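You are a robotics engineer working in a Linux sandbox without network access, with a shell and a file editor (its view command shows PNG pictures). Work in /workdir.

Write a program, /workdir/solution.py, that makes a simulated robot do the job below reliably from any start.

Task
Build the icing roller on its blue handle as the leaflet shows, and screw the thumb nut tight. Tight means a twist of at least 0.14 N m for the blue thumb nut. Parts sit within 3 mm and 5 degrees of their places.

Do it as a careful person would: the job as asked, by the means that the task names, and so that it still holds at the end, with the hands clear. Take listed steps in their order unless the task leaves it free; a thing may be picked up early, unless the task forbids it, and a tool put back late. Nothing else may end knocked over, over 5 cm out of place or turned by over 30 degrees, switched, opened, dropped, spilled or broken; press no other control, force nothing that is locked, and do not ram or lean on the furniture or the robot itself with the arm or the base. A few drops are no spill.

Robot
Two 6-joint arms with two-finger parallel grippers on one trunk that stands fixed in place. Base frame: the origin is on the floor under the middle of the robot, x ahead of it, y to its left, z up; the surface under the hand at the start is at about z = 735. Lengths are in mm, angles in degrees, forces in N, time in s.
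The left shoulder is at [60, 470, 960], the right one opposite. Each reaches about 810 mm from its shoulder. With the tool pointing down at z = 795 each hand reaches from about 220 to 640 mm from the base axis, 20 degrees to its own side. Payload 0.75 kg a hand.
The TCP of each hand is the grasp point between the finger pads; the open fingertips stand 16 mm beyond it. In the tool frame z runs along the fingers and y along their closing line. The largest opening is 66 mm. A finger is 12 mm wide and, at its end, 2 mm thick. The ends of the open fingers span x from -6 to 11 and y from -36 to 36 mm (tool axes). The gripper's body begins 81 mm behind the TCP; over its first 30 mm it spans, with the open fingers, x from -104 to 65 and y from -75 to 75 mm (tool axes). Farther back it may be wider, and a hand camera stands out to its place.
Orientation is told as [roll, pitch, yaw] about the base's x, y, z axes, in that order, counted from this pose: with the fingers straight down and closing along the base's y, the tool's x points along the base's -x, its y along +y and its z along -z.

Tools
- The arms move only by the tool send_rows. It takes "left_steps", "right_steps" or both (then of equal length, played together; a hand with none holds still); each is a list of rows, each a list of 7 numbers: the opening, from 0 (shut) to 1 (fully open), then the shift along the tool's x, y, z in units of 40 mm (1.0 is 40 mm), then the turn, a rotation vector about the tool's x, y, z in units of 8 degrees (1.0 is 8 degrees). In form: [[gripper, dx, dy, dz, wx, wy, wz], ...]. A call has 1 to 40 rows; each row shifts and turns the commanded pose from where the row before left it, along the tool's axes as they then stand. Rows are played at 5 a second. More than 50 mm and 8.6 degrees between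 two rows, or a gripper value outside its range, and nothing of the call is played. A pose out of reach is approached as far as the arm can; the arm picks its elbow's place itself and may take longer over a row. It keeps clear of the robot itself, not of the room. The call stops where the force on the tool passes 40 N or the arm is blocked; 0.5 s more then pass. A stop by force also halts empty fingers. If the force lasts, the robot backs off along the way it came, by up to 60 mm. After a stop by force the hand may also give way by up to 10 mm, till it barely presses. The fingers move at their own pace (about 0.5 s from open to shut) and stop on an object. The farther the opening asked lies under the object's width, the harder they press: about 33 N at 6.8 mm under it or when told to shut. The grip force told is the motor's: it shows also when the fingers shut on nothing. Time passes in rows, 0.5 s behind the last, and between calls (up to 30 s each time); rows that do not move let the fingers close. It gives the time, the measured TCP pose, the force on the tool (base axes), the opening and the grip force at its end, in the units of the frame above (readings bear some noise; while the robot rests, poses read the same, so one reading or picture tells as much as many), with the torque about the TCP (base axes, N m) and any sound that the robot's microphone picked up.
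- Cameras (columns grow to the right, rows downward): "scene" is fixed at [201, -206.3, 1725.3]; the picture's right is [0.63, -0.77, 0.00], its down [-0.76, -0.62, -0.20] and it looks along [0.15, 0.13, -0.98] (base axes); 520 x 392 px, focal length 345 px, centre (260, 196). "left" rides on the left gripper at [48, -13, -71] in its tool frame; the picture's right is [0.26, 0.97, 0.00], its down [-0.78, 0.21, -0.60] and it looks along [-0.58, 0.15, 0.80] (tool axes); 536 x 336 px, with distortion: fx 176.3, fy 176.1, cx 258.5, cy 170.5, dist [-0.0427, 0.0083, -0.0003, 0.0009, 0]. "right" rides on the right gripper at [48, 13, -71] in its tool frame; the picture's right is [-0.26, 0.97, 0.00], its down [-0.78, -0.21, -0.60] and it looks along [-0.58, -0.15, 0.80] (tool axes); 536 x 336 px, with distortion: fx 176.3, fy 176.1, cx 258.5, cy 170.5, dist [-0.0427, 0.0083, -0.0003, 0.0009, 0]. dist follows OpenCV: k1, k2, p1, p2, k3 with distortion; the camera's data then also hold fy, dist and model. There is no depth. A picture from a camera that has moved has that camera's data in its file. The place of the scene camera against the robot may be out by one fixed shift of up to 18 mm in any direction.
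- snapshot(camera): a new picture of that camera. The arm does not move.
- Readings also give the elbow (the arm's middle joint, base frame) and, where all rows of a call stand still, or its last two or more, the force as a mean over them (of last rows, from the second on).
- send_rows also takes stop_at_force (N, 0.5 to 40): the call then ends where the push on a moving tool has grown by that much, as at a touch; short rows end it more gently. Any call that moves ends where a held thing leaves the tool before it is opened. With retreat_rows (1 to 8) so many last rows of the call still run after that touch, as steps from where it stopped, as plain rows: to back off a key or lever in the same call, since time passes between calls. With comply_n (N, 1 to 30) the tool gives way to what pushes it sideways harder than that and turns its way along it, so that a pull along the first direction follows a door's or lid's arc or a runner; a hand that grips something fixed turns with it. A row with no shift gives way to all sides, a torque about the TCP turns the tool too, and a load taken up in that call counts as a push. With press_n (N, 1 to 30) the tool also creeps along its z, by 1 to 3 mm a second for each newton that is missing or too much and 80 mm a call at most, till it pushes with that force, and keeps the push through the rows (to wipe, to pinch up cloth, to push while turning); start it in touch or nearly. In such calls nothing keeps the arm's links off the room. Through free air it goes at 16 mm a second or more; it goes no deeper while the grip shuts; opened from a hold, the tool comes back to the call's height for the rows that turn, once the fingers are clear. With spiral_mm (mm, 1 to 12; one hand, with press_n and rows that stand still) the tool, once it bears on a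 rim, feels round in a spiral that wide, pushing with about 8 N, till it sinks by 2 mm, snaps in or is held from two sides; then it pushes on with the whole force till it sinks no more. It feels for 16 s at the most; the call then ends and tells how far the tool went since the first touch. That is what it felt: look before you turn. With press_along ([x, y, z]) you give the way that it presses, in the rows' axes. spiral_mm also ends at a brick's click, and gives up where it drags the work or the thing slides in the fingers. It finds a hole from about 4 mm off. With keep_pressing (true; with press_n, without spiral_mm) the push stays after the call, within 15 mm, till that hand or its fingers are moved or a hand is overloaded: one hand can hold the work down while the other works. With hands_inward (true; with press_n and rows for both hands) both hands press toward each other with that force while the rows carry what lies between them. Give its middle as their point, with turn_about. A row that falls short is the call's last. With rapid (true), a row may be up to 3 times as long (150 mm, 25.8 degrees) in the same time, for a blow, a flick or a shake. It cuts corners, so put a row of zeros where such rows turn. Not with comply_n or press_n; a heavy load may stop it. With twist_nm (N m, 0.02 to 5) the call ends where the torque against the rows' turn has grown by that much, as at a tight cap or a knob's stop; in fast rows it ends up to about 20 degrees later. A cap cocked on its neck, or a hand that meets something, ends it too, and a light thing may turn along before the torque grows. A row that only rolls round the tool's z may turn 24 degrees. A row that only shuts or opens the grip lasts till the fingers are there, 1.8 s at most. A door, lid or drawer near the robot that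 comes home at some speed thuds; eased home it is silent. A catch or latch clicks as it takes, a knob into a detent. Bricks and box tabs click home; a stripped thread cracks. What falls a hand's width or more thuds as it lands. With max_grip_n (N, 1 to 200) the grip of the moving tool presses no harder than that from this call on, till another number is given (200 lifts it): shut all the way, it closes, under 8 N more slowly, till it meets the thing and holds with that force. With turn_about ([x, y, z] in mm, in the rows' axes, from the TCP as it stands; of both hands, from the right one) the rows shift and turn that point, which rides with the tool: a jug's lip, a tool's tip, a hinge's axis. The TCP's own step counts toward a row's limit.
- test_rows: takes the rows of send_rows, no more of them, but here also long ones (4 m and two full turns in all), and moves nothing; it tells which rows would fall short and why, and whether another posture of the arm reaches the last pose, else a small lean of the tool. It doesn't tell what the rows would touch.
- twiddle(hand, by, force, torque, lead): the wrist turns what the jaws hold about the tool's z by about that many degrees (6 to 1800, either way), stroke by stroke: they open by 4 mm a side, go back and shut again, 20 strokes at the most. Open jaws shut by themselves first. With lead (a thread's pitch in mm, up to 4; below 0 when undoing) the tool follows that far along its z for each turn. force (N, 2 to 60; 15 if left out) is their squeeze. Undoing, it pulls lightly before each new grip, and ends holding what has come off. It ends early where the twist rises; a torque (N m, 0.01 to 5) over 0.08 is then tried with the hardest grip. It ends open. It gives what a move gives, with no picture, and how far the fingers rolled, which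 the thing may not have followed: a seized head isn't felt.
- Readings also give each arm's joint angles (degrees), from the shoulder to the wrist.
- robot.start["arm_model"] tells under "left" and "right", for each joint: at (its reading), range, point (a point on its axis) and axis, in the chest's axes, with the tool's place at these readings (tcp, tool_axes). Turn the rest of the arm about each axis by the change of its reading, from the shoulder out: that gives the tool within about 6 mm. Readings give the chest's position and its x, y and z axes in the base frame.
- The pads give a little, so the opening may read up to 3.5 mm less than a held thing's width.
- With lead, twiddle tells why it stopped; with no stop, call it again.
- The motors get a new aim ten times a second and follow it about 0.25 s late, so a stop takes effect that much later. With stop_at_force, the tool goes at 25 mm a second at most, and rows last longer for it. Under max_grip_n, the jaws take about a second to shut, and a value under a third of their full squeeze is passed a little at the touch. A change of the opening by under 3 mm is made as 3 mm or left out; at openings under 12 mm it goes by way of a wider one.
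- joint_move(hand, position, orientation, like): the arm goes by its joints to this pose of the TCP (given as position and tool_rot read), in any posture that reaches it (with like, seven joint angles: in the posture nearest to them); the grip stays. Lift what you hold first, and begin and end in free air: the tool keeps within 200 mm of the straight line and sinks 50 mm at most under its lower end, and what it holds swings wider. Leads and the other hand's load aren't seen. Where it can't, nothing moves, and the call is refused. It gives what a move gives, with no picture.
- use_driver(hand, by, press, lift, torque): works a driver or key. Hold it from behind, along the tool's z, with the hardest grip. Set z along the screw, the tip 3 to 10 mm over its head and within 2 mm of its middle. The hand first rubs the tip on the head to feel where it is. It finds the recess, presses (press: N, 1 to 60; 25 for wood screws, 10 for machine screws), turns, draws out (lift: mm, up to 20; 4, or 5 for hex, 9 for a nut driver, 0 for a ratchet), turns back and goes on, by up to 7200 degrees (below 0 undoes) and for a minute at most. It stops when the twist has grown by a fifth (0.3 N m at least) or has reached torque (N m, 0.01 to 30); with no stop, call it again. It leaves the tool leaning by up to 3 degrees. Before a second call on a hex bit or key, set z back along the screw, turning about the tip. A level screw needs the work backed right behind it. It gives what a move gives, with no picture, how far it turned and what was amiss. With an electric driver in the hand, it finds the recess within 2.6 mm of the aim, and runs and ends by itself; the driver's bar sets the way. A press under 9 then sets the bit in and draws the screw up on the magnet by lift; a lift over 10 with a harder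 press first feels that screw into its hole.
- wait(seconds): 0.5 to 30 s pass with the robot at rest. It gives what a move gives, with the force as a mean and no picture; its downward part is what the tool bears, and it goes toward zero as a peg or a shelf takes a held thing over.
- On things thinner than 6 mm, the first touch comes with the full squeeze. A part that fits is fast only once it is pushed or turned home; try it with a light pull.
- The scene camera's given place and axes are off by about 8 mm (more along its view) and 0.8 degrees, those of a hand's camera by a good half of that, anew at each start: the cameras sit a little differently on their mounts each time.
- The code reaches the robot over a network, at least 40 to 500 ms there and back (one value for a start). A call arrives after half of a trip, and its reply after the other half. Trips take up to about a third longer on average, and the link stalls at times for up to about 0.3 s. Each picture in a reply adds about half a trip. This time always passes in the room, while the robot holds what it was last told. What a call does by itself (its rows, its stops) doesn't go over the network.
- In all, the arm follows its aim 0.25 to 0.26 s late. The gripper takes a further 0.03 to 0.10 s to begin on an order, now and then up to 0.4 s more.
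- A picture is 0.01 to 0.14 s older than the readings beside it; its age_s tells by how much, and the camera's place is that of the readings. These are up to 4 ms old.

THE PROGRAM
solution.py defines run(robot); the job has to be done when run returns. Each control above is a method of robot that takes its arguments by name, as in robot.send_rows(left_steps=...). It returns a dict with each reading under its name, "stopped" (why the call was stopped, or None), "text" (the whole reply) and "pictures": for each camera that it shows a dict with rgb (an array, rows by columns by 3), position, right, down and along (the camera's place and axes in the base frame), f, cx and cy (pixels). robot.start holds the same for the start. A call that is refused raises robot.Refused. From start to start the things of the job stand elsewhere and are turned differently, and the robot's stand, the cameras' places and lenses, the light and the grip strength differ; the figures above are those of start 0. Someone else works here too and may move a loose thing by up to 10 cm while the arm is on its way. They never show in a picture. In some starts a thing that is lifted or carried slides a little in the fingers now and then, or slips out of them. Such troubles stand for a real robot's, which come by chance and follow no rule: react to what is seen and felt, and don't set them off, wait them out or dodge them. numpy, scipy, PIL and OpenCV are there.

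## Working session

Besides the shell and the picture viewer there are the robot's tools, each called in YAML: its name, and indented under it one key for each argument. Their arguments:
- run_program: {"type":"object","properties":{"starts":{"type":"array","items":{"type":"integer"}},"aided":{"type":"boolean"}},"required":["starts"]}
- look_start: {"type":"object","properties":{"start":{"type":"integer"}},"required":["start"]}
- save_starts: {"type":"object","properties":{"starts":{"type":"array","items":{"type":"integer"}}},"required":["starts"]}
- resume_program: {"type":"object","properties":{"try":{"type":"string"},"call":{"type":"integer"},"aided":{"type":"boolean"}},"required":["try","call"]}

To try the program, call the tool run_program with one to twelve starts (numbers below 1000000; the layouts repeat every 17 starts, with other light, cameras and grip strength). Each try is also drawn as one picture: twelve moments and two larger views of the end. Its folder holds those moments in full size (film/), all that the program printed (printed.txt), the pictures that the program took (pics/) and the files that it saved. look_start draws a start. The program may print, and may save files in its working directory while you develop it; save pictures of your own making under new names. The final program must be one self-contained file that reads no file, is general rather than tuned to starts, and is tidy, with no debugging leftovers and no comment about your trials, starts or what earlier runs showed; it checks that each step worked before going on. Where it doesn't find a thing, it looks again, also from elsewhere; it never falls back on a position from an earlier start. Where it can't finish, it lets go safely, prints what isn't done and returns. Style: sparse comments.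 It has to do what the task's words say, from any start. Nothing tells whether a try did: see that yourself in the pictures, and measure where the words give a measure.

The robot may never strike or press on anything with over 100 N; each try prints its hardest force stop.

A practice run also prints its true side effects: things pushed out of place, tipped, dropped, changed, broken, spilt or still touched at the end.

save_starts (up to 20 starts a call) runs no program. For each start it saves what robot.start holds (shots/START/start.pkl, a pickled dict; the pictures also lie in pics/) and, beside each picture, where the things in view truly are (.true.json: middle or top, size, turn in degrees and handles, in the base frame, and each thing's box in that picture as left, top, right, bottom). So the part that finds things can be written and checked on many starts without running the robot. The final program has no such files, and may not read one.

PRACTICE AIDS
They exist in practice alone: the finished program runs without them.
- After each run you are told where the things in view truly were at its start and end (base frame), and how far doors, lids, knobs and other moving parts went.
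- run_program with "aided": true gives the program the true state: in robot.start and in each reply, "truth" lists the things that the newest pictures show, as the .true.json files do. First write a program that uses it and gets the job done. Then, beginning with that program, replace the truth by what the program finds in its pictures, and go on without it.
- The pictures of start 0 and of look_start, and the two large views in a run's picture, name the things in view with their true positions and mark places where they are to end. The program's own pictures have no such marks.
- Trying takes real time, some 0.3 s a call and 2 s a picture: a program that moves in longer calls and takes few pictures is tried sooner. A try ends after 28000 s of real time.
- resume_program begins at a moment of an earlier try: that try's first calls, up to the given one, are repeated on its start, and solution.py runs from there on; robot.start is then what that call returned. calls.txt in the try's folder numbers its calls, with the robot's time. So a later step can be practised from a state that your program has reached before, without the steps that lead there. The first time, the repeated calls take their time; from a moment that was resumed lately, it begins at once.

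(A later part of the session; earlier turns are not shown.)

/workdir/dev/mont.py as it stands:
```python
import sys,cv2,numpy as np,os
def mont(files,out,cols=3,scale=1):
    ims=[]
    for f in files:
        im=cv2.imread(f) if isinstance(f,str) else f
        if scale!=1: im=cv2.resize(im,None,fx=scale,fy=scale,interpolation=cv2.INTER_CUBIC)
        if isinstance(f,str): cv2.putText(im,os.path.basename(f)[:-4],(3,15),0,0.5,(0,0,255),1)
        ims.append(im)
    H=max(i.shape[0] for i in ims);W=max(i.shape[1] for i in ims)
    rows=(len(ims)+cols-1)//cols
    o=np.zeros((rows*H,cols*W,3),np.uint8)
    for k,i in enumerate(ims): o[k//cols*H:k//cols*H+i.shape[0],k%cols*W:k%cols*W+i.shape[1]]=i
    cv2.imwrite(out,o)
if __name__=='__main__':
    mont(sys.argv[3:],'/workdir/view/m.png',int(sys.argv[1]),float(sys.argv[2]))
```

View /workdir/view/m.png

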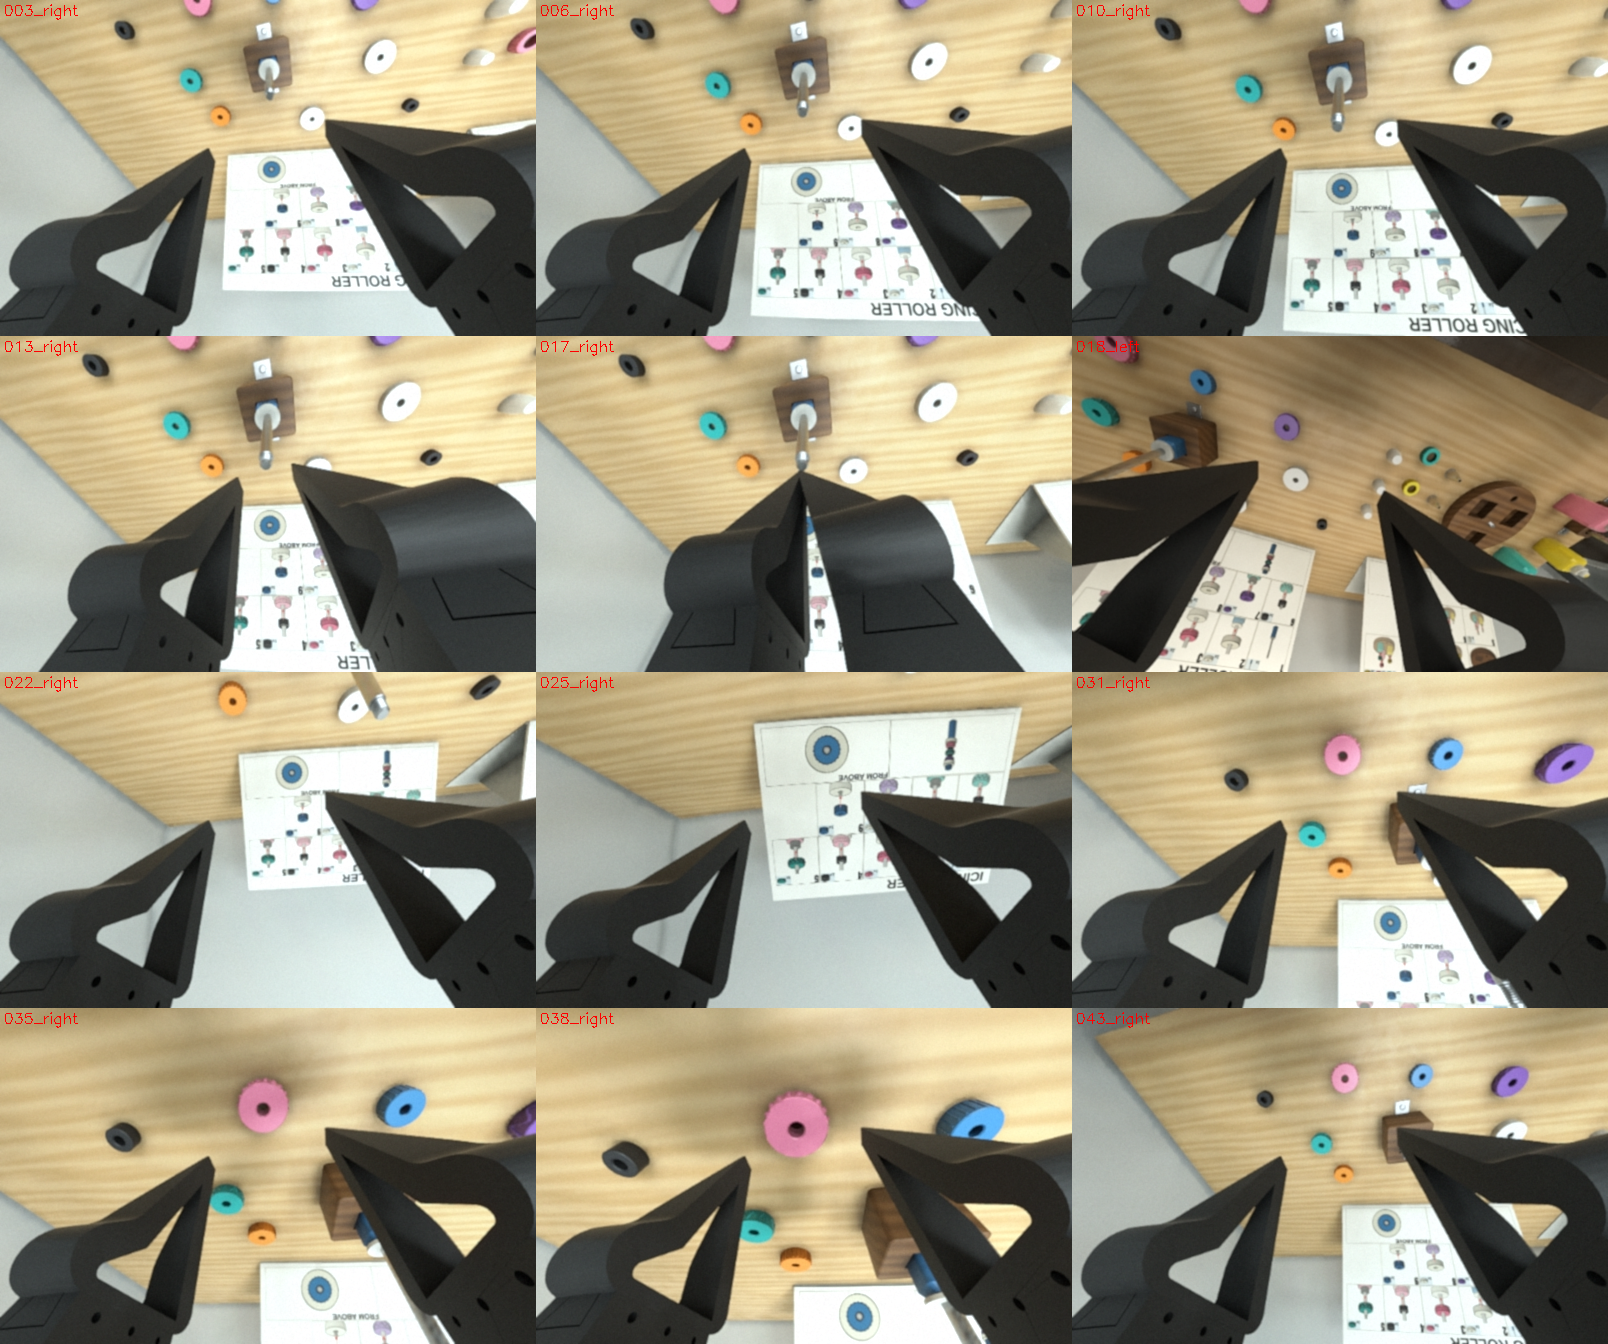

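```bash
cd /workdir; cat > dev/lib.py <<'EOF'
import numpy as np, cv2, pickle, json
from scipy.spatial.transform import Rotation as Rot
from scipy.optimize import least_squares
np.set_printoptions(precision=2,suppress=True,linewidth=170)
R0=np.diag([-1.,1,-1])
def rot(rpy): return Rot.from_euler('xyz',rpy,degrees=True).as_matrix()@R0
class Cam:
    def __init__(s,p):
        s.rgb=p.get('rgb'); s.p=np.array(p['position'],float)
        R=np.array([p['right'],p['down'],p['along']],float).T
        u,_,v=np.linalg.svd(R); s.R=u@v
        s.f=np.array([p['f'],p.get('fy',p['f'])]); s.c=np.array([p['cx'],p['cy']])
        s.d=np.array(p.get('dist',[0]*5),float)
    def proj(s,X):
        Y=(np.asarray(X,float)-s.p)@s.R
        x=Y[...,0]/Y[...,2];y=Y[...,1]/Y[...,2];r=x*x+y*y
        k1,k2,p1,p2,k3=s.d
        g=1+r*(k1+r*(k2+r*k3))
        return np.stack([x*g+2*p1*x*y+p2*(r+2*x*x),y*g+p1*(r+2*y*y)+2*p2*x*y],-1)*s.f+s.c
    def ray(s,uv):
        uv=np.asarray(uv,float)
        K=np.array([[s.f[0],0,s.c[0]],[0,s.f[1],s.c[1]],[0,0,1]])
        q=cv2.undistortPointsIter(uv.reshape(-1,1,2),K,s.d,None,None,(3,30,1e-9)).reshape(uv.shape)
        return np.concatenate([q,np.ones(q.shape[:-1]+(1,))],-1)@s.R.T
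    def plane(s,uv,z):
        r=s.ray(uv); return s.p+r*((z-s.p[2])/r[...,2])[...,None]
EOF
cat > dev/t1.py <<'EOF'
from lib import *
L=pickle.load(open('/workdir/runs/002_start0/log.pkl','rb'))
out=[]
for e in L:
    if e[0]=='snap':
        p=e[2]['pictures'][e[1]]; c=Cam(p); im=c.rgb[:,:,::-1].copy()
        im=cv2.resize(im,None,fx=1.5,fy=1.5,interpolation=cv2.INTER_CUBIC)
        for t in e[2]['truth']:
            X=np.array(t['centre']);X[2]=t['foot_top_z'][1]
            uv=c.proj(X); cv2.drawMarker(im,tuple(int(a) for a in (uv+.5)*1.5-.5),(0,0,255),0,6)
        out.append(im)
from mont import mont
mont([out[i] for i in (0,3,5,9,10,11)],'/workdir/view/m.png',2)
EOF
cd dev; python3 t1.py
```

```text
(no output)
```

View /workdir/view/m.png

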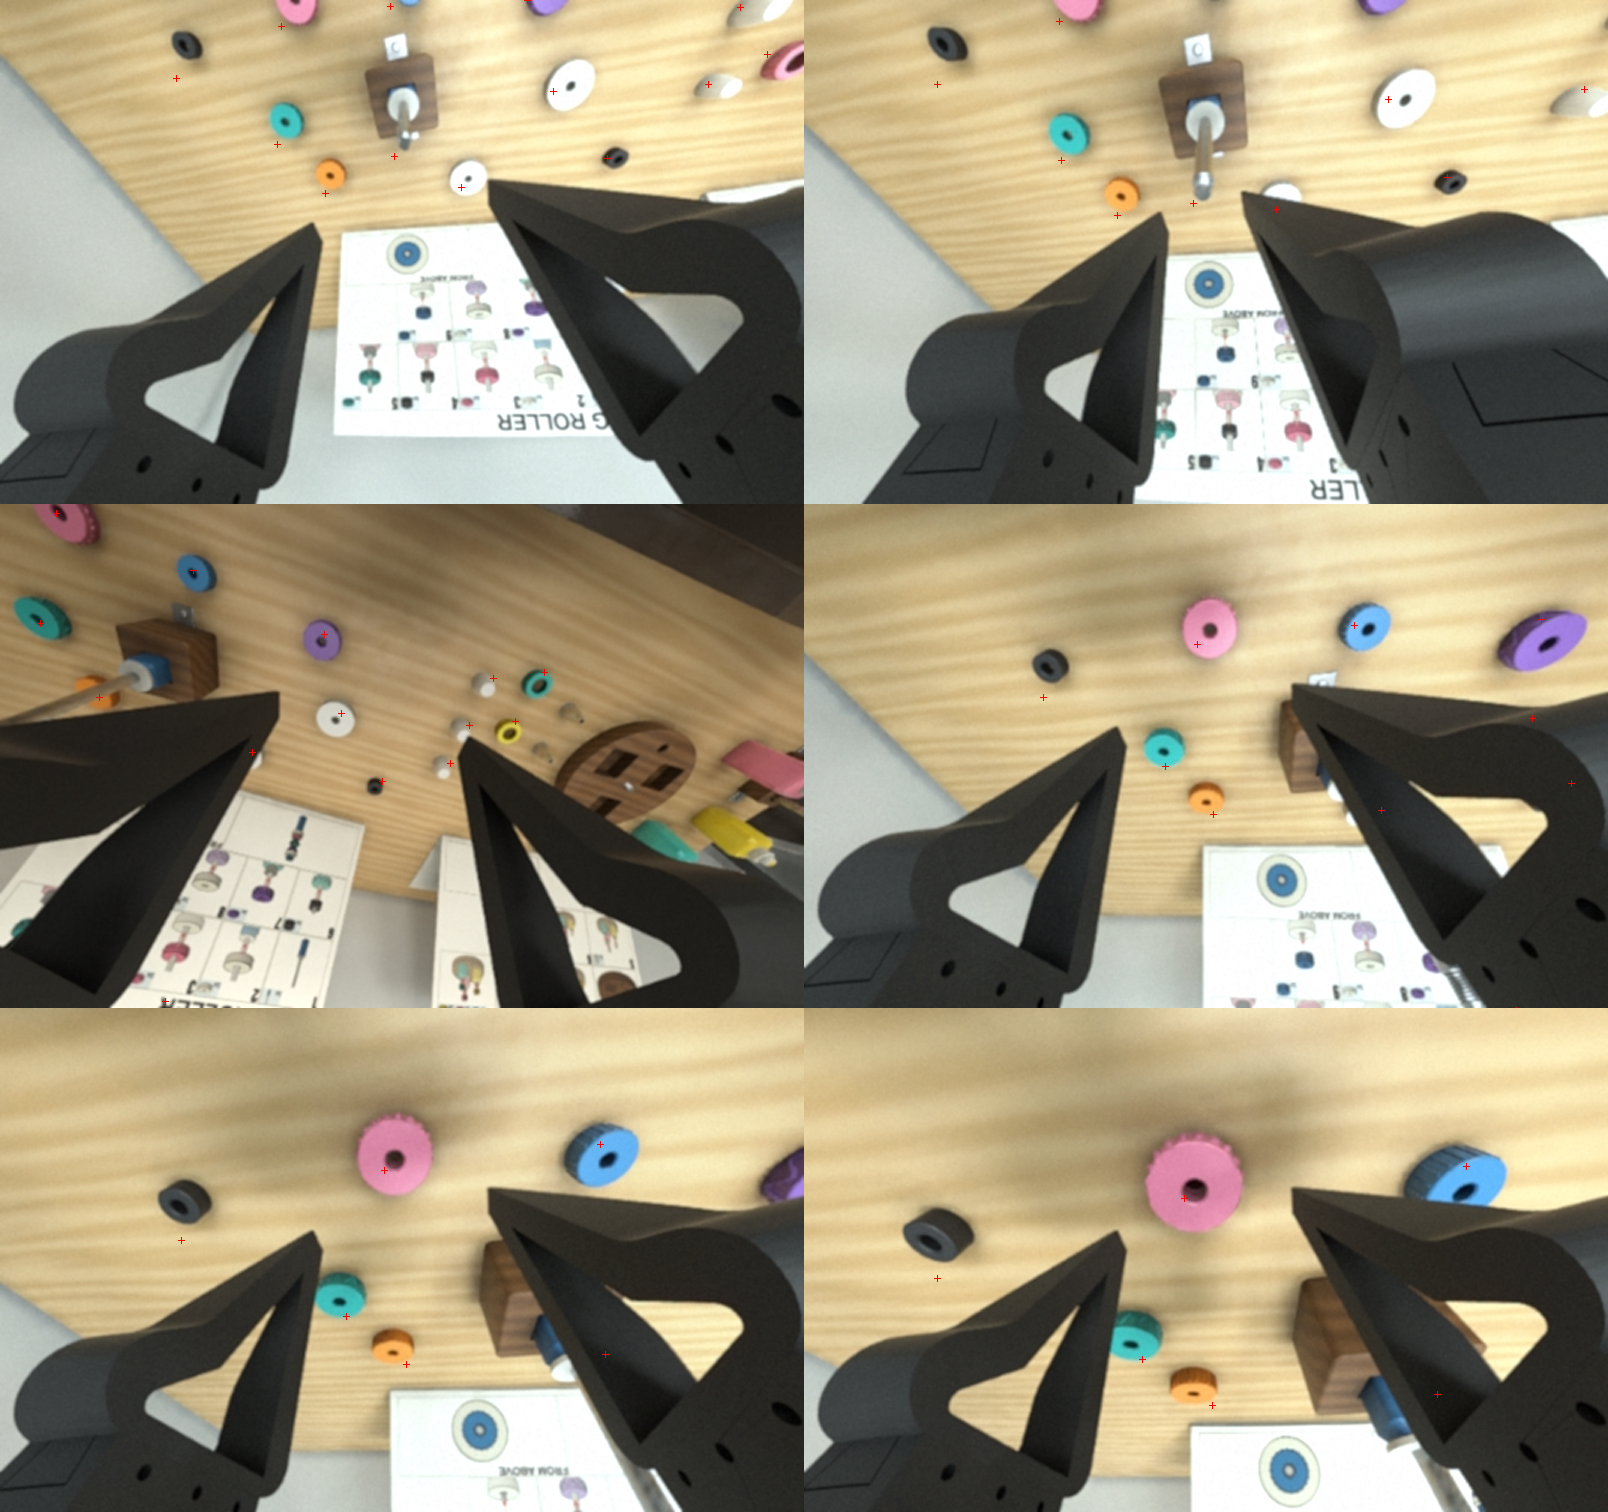

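save_starts:
  starts: [17,18,19,20,21,22,23,24,25,26,27,28,29,30,31,32,33,34,35,36]

```text
shots/17: start.pkl, pics/000_scene.true.json, pics/000_right.true.json, pics/000_left.true.json
shots/18: start.pkl, pics/000_scene.true.json, pics/000_right.true.json, pics/000_left.true.json
shots/19: start.pkl, pics/000_scene.true.json, pics/000_right.true.json, pics/000_left.true.json
shots/20: start.pkl, pics/000_scene.true.json, pics/000_right.true.json, pics/000_left.true.json
shots/21: start.pkl, pics/000_scene.true.json, pics/000_right.true.json, pics/000_left.true.json
shots/22: start.pkl, pics/000_scene.true.json, pics/000_right.true.json, pics/000_left.true.json
shots/23: start.pkl, pics/000_scene.true.json, pics/000_right.true.json, pics/000_left.true.json
shots/24: start.pkl, pics/000_scene.true.json, pics/000_right.true.json, pics/000_left.true.json
shots/25: start.pkl, pics/000_scene.true.json, pics/000_right.true.json, pics/000_left.true.json
shots/26: start.pkl, pics/000_scene.true.json, pics/000_right.true.json, pics/000_left.true.json
shots/27: start.pkl, pics/000_scene.true.json, pics/000_right.true.json, pics/000_left.true.json
shots/28: start.pkl, pics/000_scene.true.json, pics/000_right.true.json, pics/000_left.true.json
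shots/29: start.pkl, pics/000_scene.true.json, pics/000_right.true.json, pics/000_left.true.json
shots/30: start.pkl, pics/000_scene.true.json, pics/000_right.true.json, pics/000_left.true.json
shots/31: start.pkl, pics/000_scene.true.json, pics/000_right.true.json, pics/000_left.true.json
shots/32: start.pkl, pics/000_scene.true.json, pics/000_right.true.json, pics/000_left.true.json
shots/33: start.pkl, pics/000_scene.true.json, pics/000_right.true.json, pics/000_left.true.json
shots/34: start.pkl, pics/000_scene.true.json, pics/000_right.true.json, pics/000_left.true.json
shots/35: start.pkl, pics/000_scene.true.json, pics/000_right.true.json, pics/000_left.true.json
shots/36: start.pkl, pics/000_scene.true.json, pics/000_right.true.json, pics/000_left.true.json
```

save_starts:
  starts: [37,38,39,40,41,42,43,44,45,46,47,48,49,50,51,52,53,54,55,56]

```text
shots/37: start.pkl, pics/000_scene.true.json, pics/000_right.true.json, pics/000_left.true.json
shots/38: start.pkl, pics/000_scene.true.json, pics/000_right.true.json, pics/000_left.true.json
shots/39: start.pkl, pics/000_scene.true.json, pics/000_right.true.json, pics/000_left.true.json
shots/40: start.pkl, pics/000_scene.true.json, pics/000_right.true.json, pics/000_left.true.json
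shots/41: start.pkl, pics/000_scene.true.json, pics/000_right.true.json, pics/000_left.true.json
shots/42: start.pkl, pics/000_scene.true.json, pics/000_right.true.json, pics/000_left.true.json
shots/43: start.pkl, pics/000_scene.true.json, pics/000_right.true.json, pics/000_left.true.json
shots/44: start.pkl, pics/000_scene.true.json, pics/000_right.true.json, pics/000_left.true.json
shots/45: start.pkl, pics/000_scene.true.json, pics/000_right.true.json, pics/000_left.true.json
shots/46: start.pkl, pics/000_scene.true.json, pics/000_right.true.json, pics/000_left.true.json
shots/47: start.pkl, pics/000_scene.true.json, pics/000_right.true.json, pics/000_left.true.json
shots/48: start.pkl, pics/000_scene.true.json, pics/000_right.true.json, pics/000_left.true.json
shots/49: start.pkl, pics/000_scene.true.json, pics/000_right.true.json, pics/000_left.true.json
shots/50: start.pkl, pics/000_scene.true.json, pics/000_right.true.json, pics/000_left.true.json
shots/51: start.pkl, pics/000_scene.true.json, pics/000_right.true.json, pics/000_left.true.json
shots/52: start.pkl, pics/000_scene.true.json, pics/000_right.true.json, pics/000_left.true.json
shots/53: start.pkl, pics/000_scene.true.json, pics/000_right.true.json, pics/000_left.true.json
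shots/54: start.pkl, pics/000_scene.true.json, pics/000_right.true.json, pics/000_left.true.json
shots/55: start.pkl, pics/000_scene.true.json, pics/000_right.true.json, pics/000_left.true.json
shots/56: start.pkl, pics/000_scene.true.json, pics/000_right.true.json, pics/000_left.true.json
```

```bash
cd /workdir/dev; cat > t2.py <<'EOF'
from lib import *
from mont import mont
for s in (0,17,34,51,2,19,36,53,4,21,38,55):
    d=pickle.load(open(f'/workdir/shots/{s}/start.pkl','rb'))
    T={}
    for c in ['scene','left','right']:
        for t in json.load(open(f'/workdir/shots/{s}/pics/000_{c}.true.json'))['things']: T[t['name']]=t['centre']
    print(s,d['left_position'],d['right_position'],d['pictures']['scene']['position'],d['pictures']['scene']['f'],T.get('roller handle'),T.get('blue thumb nut'),T.get('pink pearl ring'), d['pictures']['right']['f'])
ims=[]
for s in range(17,57):
    d=pickle.load(open(f'/workdir/shots/{s}/start.pkl','rb'))
    im=cv2.resize(d['pictures']['scene']['rgb'][:,:,::-1],None,fx=.5,fy=.5,interpolation=cv2.INTER_AREA); cv2.putText(im,str(s),(3,15),0,.5,(0,0,255),1)
    ims.append(im)
mont(ims,'/workdir/view/a.png',7)
ims=[]
for s in range(17,41):
  for c in ('left','right'):
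    d=pickle.load(open(f'/workdir/shots/{s}/start.pkl','rb'))
    im=cv2.resize(d['pictures'][c]['rgb'][:,:,::-1],None,fx=.5,fy=.5,interpolation=cv2.INTER_AREA); cv2.putText(im,str(s),(3,15),0,.5,(0,0,255),1)
    ims.append(im)
mont(ims,'/workdir/view/b.png',6)
EOF
python3 t2.py
```

```text
0 [347.1, 71.3, 998.2] [406.0, -294.9, 1042.3] [ 201.  -206.3 1725.3] 344.9 [440.0, -150.0, 842.0] [347.0, -127.0, 743.0] [332.0, -242.0, 743.0] 176.3
17 [346.5, 73.1, 998.1] [336.2, -248.4, 1064.8] [ 259.3   -5.9 1730.8] 462.7 [440.0, -150.0, 842.0] [347.0, -127.0, 743.0] [332.0, -242.0, 743.0] 176.3
34 [287.2, 39.1, 1043.2] [305.6, -178.9, 1074.1] [  56.1 -167.1 1681.5] 468.2 [440.0, -150.0, 842.0] [347.0, -127.0, 743.0] [332.0, -242.0, 743.0] 176.3
51 [281.5, 70.5, 1076.8] [345.8, -235.1, 1070.7] [ -55.3 -120.1 2015.3] 538.5 [440.0, -150.0, 842.0] [347.0, -127.0, 743.0] [332.0, -242.0, 743.0] 176.3
2 [351.3, 47.6, 998.4] [308.1, -175.0, 1091.9] [ 247.1  640.8 1205.2] 465.5 [390.0, -150.0, 842.0] [460.0, -406.0, 743.0] [463.0, 86.0, 743.0] 176.3
19 [349.5, 58.6, 999.0] [339.4, -245.5, 1090.2] [-202.4  431.9 1226.2] 485.8 [390.0, -150.0, 842.0] [460.0, -406.0, 743.0] [463.0, 86.0, 743.0] 176.3
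36 [280.2, 76.4, 1063.6] [375.5, -253.3, 1024.5] [  25.7 -191.4 1705.4] 482.2 [390.0, -150.0, 842.0] [460.0, -406.0, 743.0] [463.0, 86.0, 743.0] 176.3
53 [286.7, 47.8, 1057.7] [332.8, -253.7, 1118.4] [  -2.8 -121.9 1696.1] 509.1 [390.0, -150.0, 842.0] [460.0, -406.0, 743.0] [463.0, 86.0, 743.0] 176.3
4 [326.6, 262.5, 1128.4] [299.3, -470.3, 1037.4] [  33.5  -45.  1782.6] 415.6 [382.0, 170.0, 842.0] [452.0, 99.0, 743.0] [498.0, 231.0, 743.0] 176.3
21 [416.9, 366.3, 1043.5] [299.3, -470.5, 1040.2] [ 213.3    8.4 1833.2] 394.9 [382.0, 170.0, 842.0] [452.0, 99.0, 743.0] [498.0, 231.0, 743.0] 176.3
38 [363.8, 329.6, 1104.1] [299.2, -470.5, 1037.3] [ 137.4  -10.1 1816.8] 406.8 [382.0, 170.0, 842.0] [452.0, 99.0, 743.0] [498.0, 231.0, 743.0] 176.3
55 [429.0, 364.2, 1041.4] [299.3, -470.4, 1038.1] [ 153.1 -172.8 1804.3] 441.3 [382.0, 170.0, 842.0] [452.0, 99.0, 743.0] [498.0, 231.0, 743.0] 176.3
```

View /workdir/view/a.png

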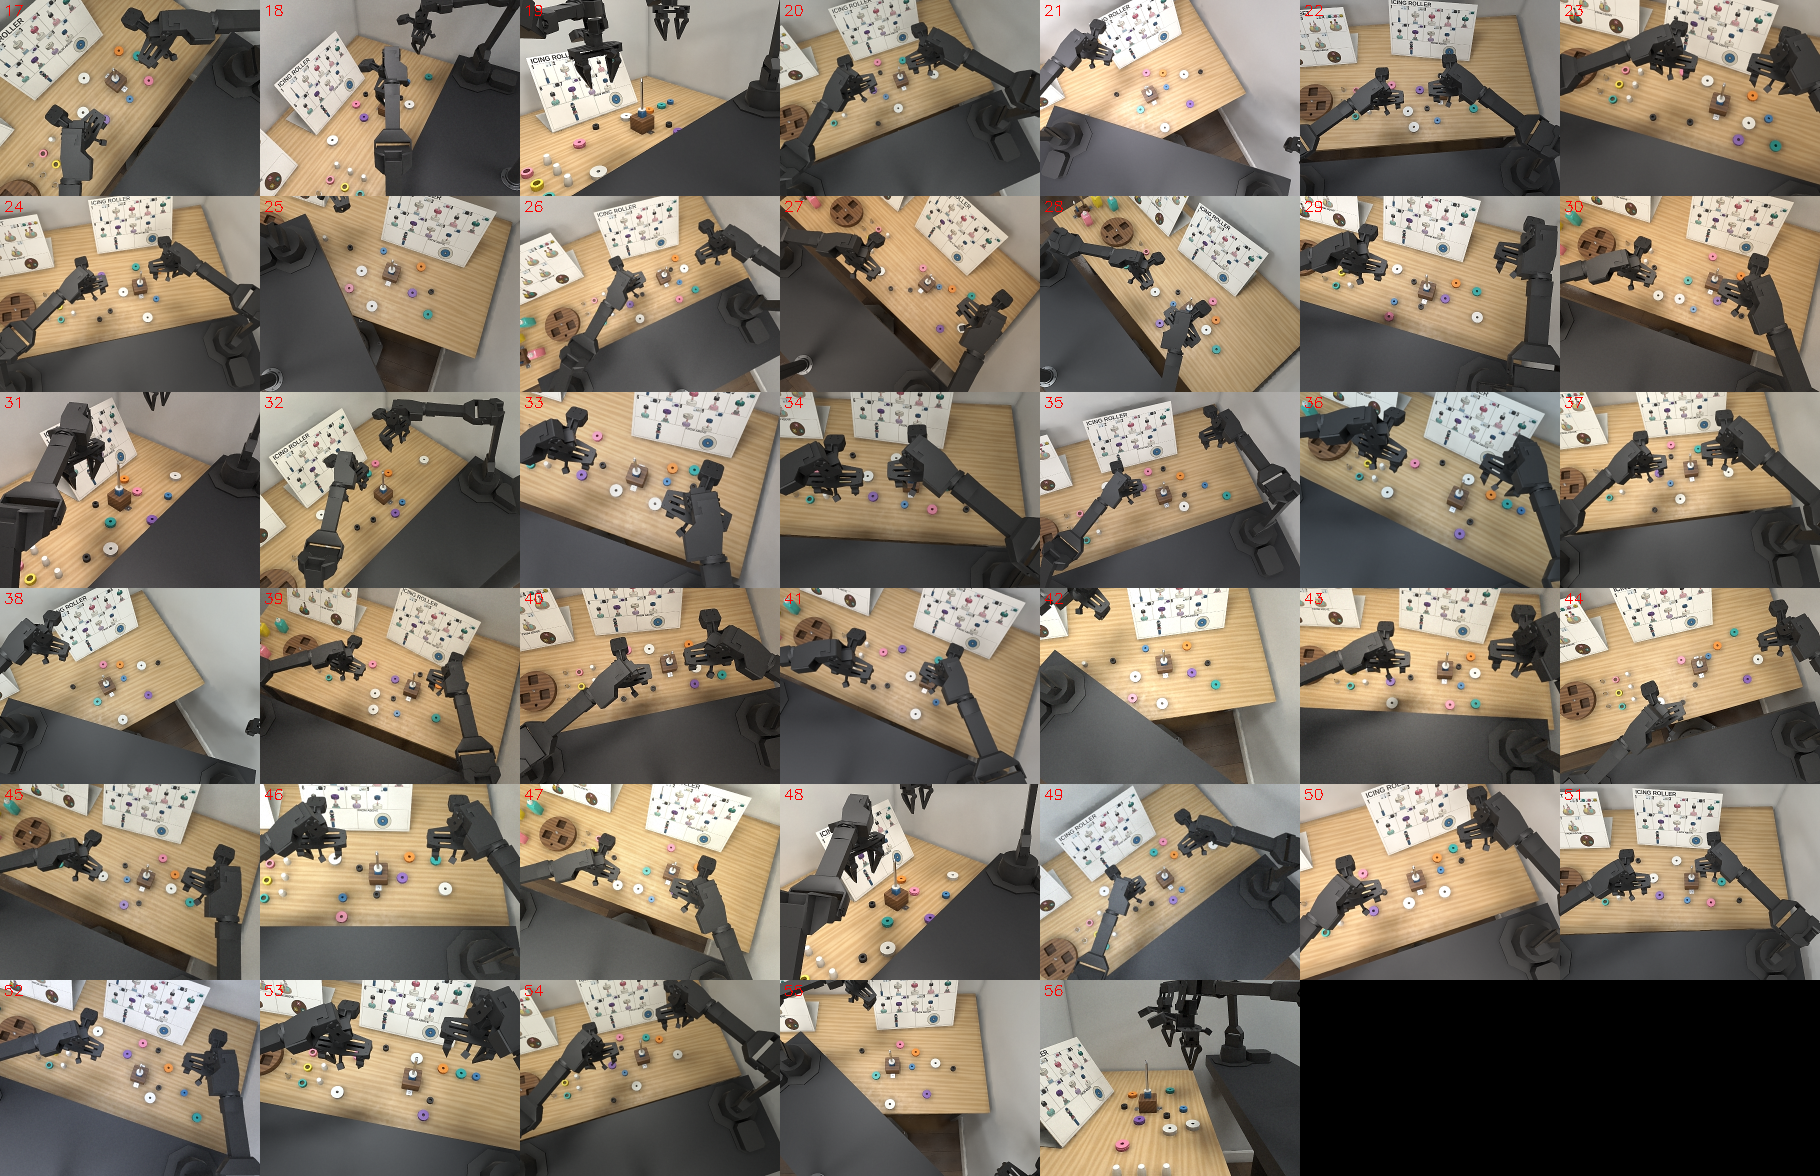

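View /workdir/view/b.png

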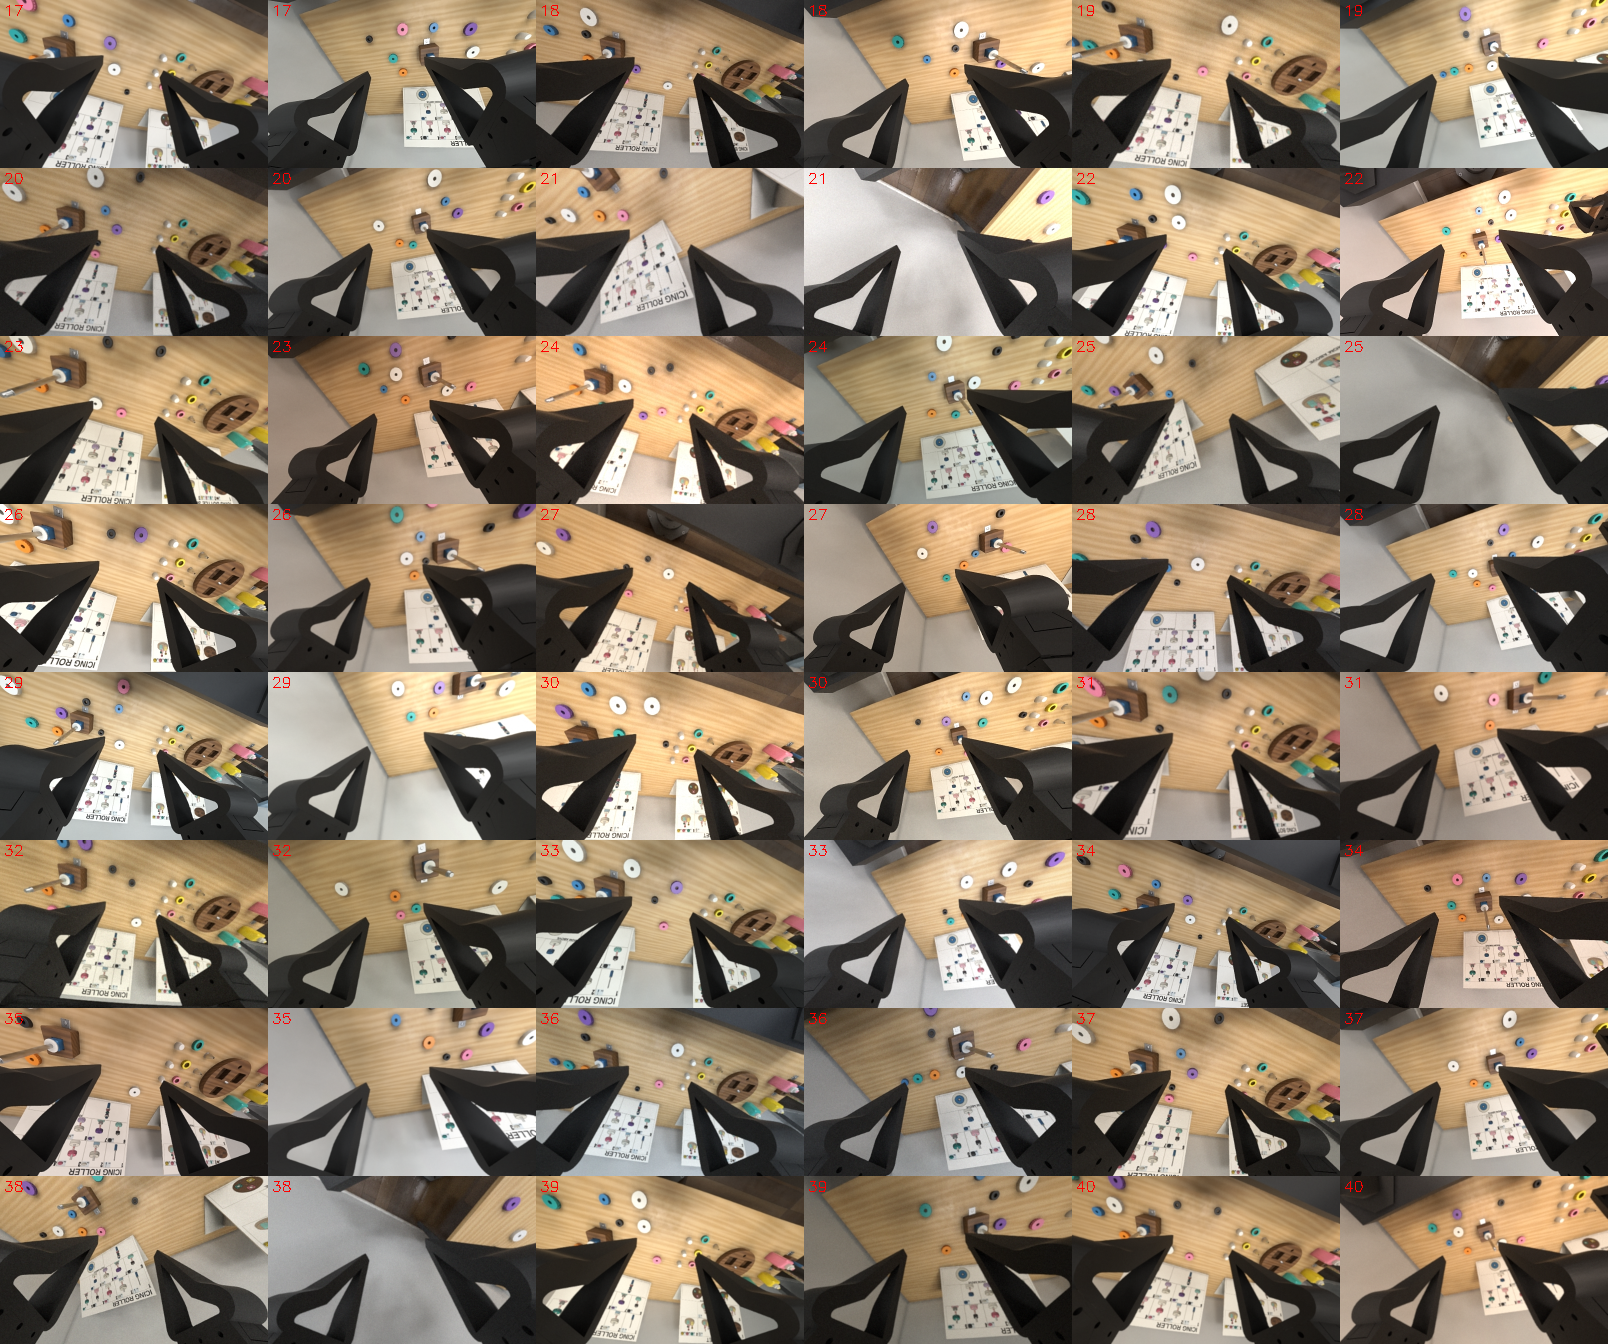

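```bash
cd /workdir/dev; cat > t3.py <<'EOF'
from lib import *
import collections
for h in ('left','right'):
  A=[]
  for s in range(57):
    d=pickle.load(open(f'/workdir/shots/{s}/start.pkl','rb'))
    c=Cam(d['pictures'][h]); R=rot(d[h+'_tool_rot']); p=np.array(d[h+'_position'])
    A.append(np.r_[R.T@(c.p-p),R.T@c.R[:,2]*100,R.T@c.R[:,0]*100,c.f,c.c,c.d[0]*100,d[h+'_opening']])
  A=np.array(A);print(h,A.mean(0),'\n',A.std(0))
S=collections.defaultdict(list)
for s in range(57):
  d=pickle.load(open(f'/workdir/shots/{s}/start.pkl','rb'))
  for cn in ('scene','left','right'):
    im=d['pictures'][cn]['rgb'].astype(float)
    for t in json.load(open(f'/workdir/shots/{s}/pics/000_{cn}.true.json'))['things']:
        if 'box' not in t or t['name'] in('roller handle','roller leaflet'): continue
        l,tp,r,b=t['box']
        if l<8 or tp<8 or r>im.shape[1]-9 or b>im.shape[0]-9: continue
        w,hh=(r-l)/2,(b-tp)/2
        if min(w,hh)<4: continue
        y,x=np.mgrid[tp-7:b+8,l-7:r+8]
        q=np.hypot((x-(l+r)/2)/w,(y-(tp+b)/2)/hh)
        P=im[y,x]
        ins=np.median(P[(q>.35)&(q<.65)],0); o=P[q>1.35]; o=o[(o[:,0]>o[:,2]*1.15)&(o[:,0]>70)]
        if len(o)<30: continue
        out=np.median(o,0)
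        L=np.log(ins+4)-np.log(out+4)
        S[t['name']].append([L[0]-L[1],L[2]-L[1],L[1]])
        S['wood '+cn].append([np.log(out[0]/out[1]),np.log(out[2]/out[1]),out[1]])
for k,v in S.items():
    v=np.array(v);print(k,len(v),*[np.percentile(v[:,i],[2,10,50,90,98]) for i in range(3)])
EOF
python3 t3.py
```

```text
left [ 47.96 -12.72 -71.12 -57.7   15.3   80.23  25.62  96.66  -0.   176.3  176.1  258.5  170.5   -4.27  65.98] 
 [0.81 0.72 0.47 0.07 0.09 0.05 0.1  0.03 0.08 0.   0.   0.   0.   0.   0.07]
right [ 48.02  12.75 -70.36 -57.69 -15.27  80.24 -25.59  96.67   0.   176.3  176.1  258.5  170.5   -4.27  65.98] 
 [0.57 0.56 0.32 0.07 0.1  0.06 0.11 0.03 0.09 0.   0.   0.   0.   0.   0.07]
white guide ring 243 [-0.21 -0.18 -0.16 -0.14 -0.1 ] [0.19 0.22 0.26 0.3  0.32] [0.03 0.2  0.35 0.41 0.44]
wood scene 621 [0.11 0.14 0.17 0.21 0.24] [-0.39 -0.36 -0.3  -0.24 -0.2 ] [127.  144.  165.  191.  209.6]
pink pearl ring 126 [0.09 0.15 0.26 0.32 0.34] [0.25 0.35 0.44 0.48 0.51] [-0.43 -0.21 -0.11 -0.04  0.05]
black spacer 254 [-0.17 -0.15 -0.13 -0.08 -0.02] [0.13 0.18 0.24 0.29 0.31] [-1.55 -1.21 -0.84 -0.66 -0.56]
teal zigzag ring 122 [-1.24 -1.21 -1.07 -0.84 -0.63] [0.21 0.24 0.26 0.29 0.3 ] [-0.39 -0.01  0.05  0.1   0.13]
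purple wave ring 133 [-0.01  0.02  0.1   0.14  0.16] [0.49 0.6  0.74 0.87 0.9 ] [-0.87 -0.5  -0.38 -0.19 -0.11]
blue thumb nut 131 [-0.76 -0.73 -0.58 -0.42 -0.35] [0.39 0.45 0.54 0.61 0.64] [-0.71 -0.25 -0.12 -0.01  0.04]
nozzle cover 279 [-0.13 -0.12 -0.1  -0.08 -0.04] [0.14 0.16 0.19 0.21 0.23] [-0.16 -0.1  -0.01  0.09  0.16]
teal screw ring 78 [-1.06 -0.97 -0.82 -0.57 -0.49] [0.16 0.18 0.22 0.24 0.25] [-0.51 -0.43 -0.21 -0.1  -0.05]
wood left 590 [0.12 0.14 0.19 0.22 0.25] [-0.39 -0.37 -0.32 -0.26 -0.23] [133.78 144.   171.   194.   205.33]
orange ribbed ring 101 [0.03 0.13 0.25 0.3  0.36] [-0.61 -0.55 -0.42 -0.22 -0.11] [-0.51 -0.25 -0.08 -0.05 -0.02]
yellow screw ring 73 [-0.12 -0.11 -0.07 -0.    0.02] [-1.12 -0.97 -0.67 -0.45 -0.28] [-0.47 -0.33 -0.04  0.09  0.19]
piping nozzle 33 [-0.04 -0.03 -0.01  0.01  0.04] [-0.04 -0.02  0.    0.03  0.04] [-0.34 -0.31 -0.22 -0.19 -0.18]
wood right 410 [0.09 0.13 0.18 0.24 0.28] [-0.4  -0.38 -0.31 -0.24 -0.22] [132.54 148.9  178.75 212.1  228.82]
pink screw ring 48 [0.13 0.19 0.28 0.43 0.45] [0.23 0.26 0.35 0.4  0.42] [-0.9  -0.8  -0.49 -0.2  -0.14]
```

```bash
cd /workdir; cat > dev/base.py <<'EOF'
import numpy as np, pickle
from scipy.spatial.transform import Rotation as Rot
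np.set_printoptions(precision=1,suppress=True,linewidth=170)
R0=np.diag([-1.,1,-1])
def rot(rpy): return Rot.from_euler('xyz',rpy,degrees=True).as_matrix()@R0
class Dev:
    def __init__(s,robot):
        s.r=robot; s.last=dict(robot.start); s.log=[('start',robot.start)]
        s.cmd={h:(np.array(s.last[h+'_position']),rot(s.last[h+'_tool_rot'])) for h in('left','right')}
        s.g={'left':1,'right':1}
    def rows(s,h,pts,g,step=35,ang=7):
        p0,Ra=s.cmd[h];out=[]
        for p,R in pts:
            rv=Rot.from_matrix(Ra.T@R).as_rotvec(degrees=True)
            n=int(max(1,np.ceil(np.linalg.norm(p-p0)/step),np.ceil(np.linalg.norm(rv)/ang)))
            for i in range(n):
                Ri=Ra@Rot.from_rotvec(rv*i/n,degrees=True).as_matrix()
                out.append([g,*(Ri.T@(p-p0)/n/40),*(rv/n/8)])
            p0,Ra=p,R
        return [[float(x) for x in r] for r in out]
    def path(s,h,pts,g=None,step=35,**k):
        if g is not None: s.g[h]=g
        pts=[(np.array(p,float),R if np.ndim(R)==2 else rot(R)) for p,R in pts]
        rr=s.rows(h,pts,s.g[h],step)
        while rr:
            r=s.r.send_rows(**{h+'_steps':rr[:40]},**k); rr=rr[40:]
        s.cmd[h]=pts[-1]; s.last=r; s.log.append(('go',h,pts[-1],r))
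        if r['stopped']: print('STOPPED',r['stopped'])
        return r
    def go(s,h,p,R,g=None,**k): return s.path(h,[(p,R)],g,**k)
    def wait(s,t):
        r=s.r.wait(seconds=t); s.last=r; s.log.append(('wait',r)); return r
    def snap(s,c):
        r=s.r.snapshot(camera=c); s.log.append(('snap',c,r,s.last)); return r
    def err(s,h): return np.array(s.last[h+'_position'])-s.cmd[h][0]
    def save(s): pickle.dump(s.log,open('log.pkl','wb'))
EOF
cat dev/base.py - > solution.py <<'EOF'
def run(robot):
    d=Dev(robot); h='right'; V=[0,0,0]
    def show(tag): print(tag,'t',d.last['t'],'err',d.err(h),'F',d.last[h+'_ft_force'],d.last[h+'_joint angles'])
    P=np.array([400.,-220,1000])
    d.go(h,P,V);show('arrive')
    for i in range(5): d.wait(0.5);show('wait')
    for ax in range(3):
        for st in (2,2,2,2,-2,-2,-2,-2,-2,-2,2,2):
            P[ax]+=st; q=np.array(d.last[h+'_position']); d.go(h,P,V); print('step',ax,st,'moved',np.array(d.last[h+'_position'])-q,'err',d.err(h))
    for k in range(4):
        off=np.random.RandomState(k).uniform(-60,60,3)*[1,1,.3]
        d.go(h,P+off,V); d.go(h,P,V); show('plain'); d.wait(1); show('   wait')
        d.go(h,P+off,V)
        pts=[(P,V)]+[(P+np.array([1,1,1])*a,V) for a in (8,-6,5,-4,3,-2,0)]
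        d.path(h,pts); show('dither');d.wait(1); show('   wait')
        d.go(h,P+off,V)
        d.path(h,[(P,V)]*6); show('still rows');d.wait(1); show('   wait')
    d.save()
EOF
```

```text
(no output)
```

run_program:
  starts: [0]

```text
start 0: the program ran to its end; ended at 105 s after 78 calls; force stops 0; side effects: none; picture: runs/005_start0/film.png
truly, at the start (base frame, mm): white guide ring middle [562.0, -77.0, 743.0], turned -29.0 degrees; pink pearl ring middle [332.0, -242.0, 743.0], turned -49.0 degrees; black spacer middle [340.0, -383.0, 743.0], turned 58.0 degrees; teal zigzag ring middle [439.0, -303.0, 743.0], turned 49.0 degrees; black spacer middle [570.0, 122.0, 743.0], turned -139.0 degrees; purple wave ring middle [376.0, 8.0, 743.0], turned -108.0 degrees; white guide ring middle [468.0, 41.0, 743.0], turned 110.0 degrees; blue thumb nut middle [347.0, -127.0, 743.0], turned -16.0 degrees; nozzle cover middle [370.0, 207.0, 751.0], turned -90.0 degrees; roller handle middle [440.0, -150.0, 842.0], turned -90.0 degrees; nozzle cover middle [435.0, 207.0, 751.0], turned -90.0 degrees; orange ribbed ring middle [520.0, -270.0, 743.0], turned -90.0 degrees; nozzle cover middle [500.0, 207.0, 751.0], turned -90.0 degrees; teal screw ring middle [350.0, 273.0, 743.0], turned -90.0 degrees; yellow screw ring middle [420.0, 273.0, 743.0], turned -90.0 degrees; piping nozzle middle [370.0, 340.0, 752.0], turned -90.0 degrees
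truly, at the end (base frame, mm): white guide ring middle [562.0, -77.0, 743.0], turned -29.0 degrees; pink pearl ring middle [332.0, -242.0, 743.0], turned -49.0 degrees; black spacer middle [340.0, -383.0, 743.0], turned 58.0 degrees; teal zigzag ring middle [439.0, -303.0, 743.0], turned 49.0 degrees; black spacer middle [570.0, 122.0, 743.0], turned -139.0 degrees; purple wave ring middle [376.0, 8.0, 743.0], turned -108.0 degrees; white guide ring middle [468.0, 41.0, 743.0], turned 110.0 degrees; blue thumb nut middle [347.0, -127.0, 743.0], turned -16.0 degrees; roller handle middle [440.0, -150.0, 842.0], turned -90.0 degrees; orange ribbed ring middle [520.0, -270.0, 743.0], turned -90.0 degrees; nozzle cover middle [370.0, 207.0, 751.0], turned -90.0 degrees; nozzle cover middle [435.0, 207.0, 751.0], turned -90.0 degrees; nozzle cover middle [500.0, 207.0, 751.0], turned -90.0 degrees; teal screw ring middle [350.0, 273.0, 743.0], turned -90.0 degrees; yellow screw ring middle [420.0, 273.0, 743.0], turned -90.0 degrees; piping nozzle middle [370.0, 340.0, 752.0], turned -90.0 degrees
0.2 -1.3] err [ 1.   0.  -1.2]
step 2 2 moved [-0.1 -0.1 -0.1] err [ 0.9 -0.1 -3.3]
step 2 2 moved [-0.6 -0.6 -0.1] err [ 0.3 -0.7 -5.4]
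plain t 48.3 err [ 1.4  1.3 -9.1] F [15.6, 11.1, 4.0] [36.4, 14.3, 0.0, 84.4, 0.0, 82.7, 36.2]
   wait t 50.2 err [ 0.9  0.1 -9.2] F [14.5, 10.9, 3.3] [36.3, 14.2, 0.0, 84.6, 0.0, 82.6, 36.1]
dither t 53.6 err [-1.1  0.  -7.9] F [-2.7, -1.8, -5.8] [36.4, 13.7, 0.0, 85.0, 0.0, 82.5, 36.2]
   wait t 55.5 err [-0.9  0.1 -7.2] F [-1.5, -0.4, -4.8] [36.4, 13.7, 0.0, 84.9, 0.0, 82.5, 36.2]
still rows t 58.6 err [ 1.5  2.8 -8.7] F [15.7, 12.6, 3.1] [36.5, 14.6, 0.0, 84.0, 0.0, 82.9, 36.3]
   wait t 60.4 err [ 1.4  2.5 -8.7] F [14.6, 11.5, 2.5] [36.5, 14.5, 0.0, 84.0, 0.0, 82.8, 36.3]
plain t 62.5 err [  2.3   2.9 -10.7] F [11.7, 8.3, -1.4] [36.5, 14.6, 0.0, 84.3, 0.0, 82.2, 36.3]
   wait t 64.4 err [  2.3   2.1 -10.2] F [11.0, 9.7, -0.6] [36.3, 14.5, 0.0, 84.4, 0.0, 82.3, 36.2]
dither t 67.8 err [ -0.1   1.1 -10.2] F [7.5, 6.2, -1.8] [36.4, 14.1, 0.0, 84.9, 0.0, 82.4, 36.3]
   wait t 69.7 err [-0.1  0.9 -9.9] F [6.4, 6.0, -2.9] [36.4, 14.1, 0.0, 84.9, 0.0, 82.4, 36.3]
still rows t 72.8 err [ -0.6   1.4 -11.2] F [3.6, 3.4, -6.2] [36.5, 14.3, 0.0, 84.9, 0.0, 82.4, 36.3]
   wait t 74.7 err [ -0.4   1.3 -10.7] F [3.7, 3.5, -5.2] [36.5, 14.2, 0.0, 84.8, 0.0, 82.4, 36.3]
plain t 77.2 err [-2.1 -1.6  1.3] F [-13.2, -10.2, -6.5] [36.4, 12.0, 0.0, 85.6, -0.1, 82.1, 36.4]
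   wait t 79.0 err [-1.2 -0.1  1.2] F [-12.1, -9.4, -5.5] [36.5, 12.4, 0.0, 85.2, -0.2, 82.2, 36.5]
dither t 82.9 err [-0.3 -0.4 -3.4] F [1.1, 1.4, -1.2] [36.4, 13.2, 0.0, 84.9, -0.2, 82.4, 36.3]
   wait t 84.7 err [-0.3 -0.4 -3.2] F [1.7, 0.7, -1.1] [36.4, 13.2, 0.0, 84.9, -0.2, 82.4, 36.3]
still rows t 88.2 err [-0.4 -2.3  2.7] F [-13.0, -10.7, -6.2] [36.2, 12.2, 0.0, 85.2, -0.2, 82.3, 36.2]
   wait t 90.0 err [-0.1 -2.   3. ] F [-11.3, -9.6, -5.7] [36.2, 12.2, 0.0, 85.0, -0.2, 82.4, 36.2]
plain t 92.2 err [ 0.7  2.6 -8.4] F [15.7, 12.3, 3.6] [36.7, 14.3, 0.0, 84.3, -0.2, 82.7, 36.7]
   wait t 94.0 err [ 0.3  1.4 -8.3] F [13.5, 11.6, 1.0] [36.6, 14.1, 0.0, 84.5, -0.2, 82.6, 36.6]
dither t 97.5 err [-0.3  0.5 -9.8] F [-0.5, -0.8, -6.4] [36.5, 13.9, 0.0, 85.1, -0.2, 82.2, 36.5]
   wait t 99.3 err [-0.2  0.5 -9.3] F [2.4, 2.0, -3.6] [36.5, 13.8, 0.0, 85.1, -0.2, 82.2, 36.5]
still rows t 102.6 err [ 1.1  1.2 -8.9] F [14.8, 12.3, 3.0] [36.5, 14.2, 0.0, 84.5, -0.2, 82.5, 36.5]
   wait t 104.4 err [ 0.9  0.9 -8.9] F [12.5, 11.3, 2.1] [36.4, 14.1, 0.0, 84.6, -0.2, 82.5, 36.5]
```

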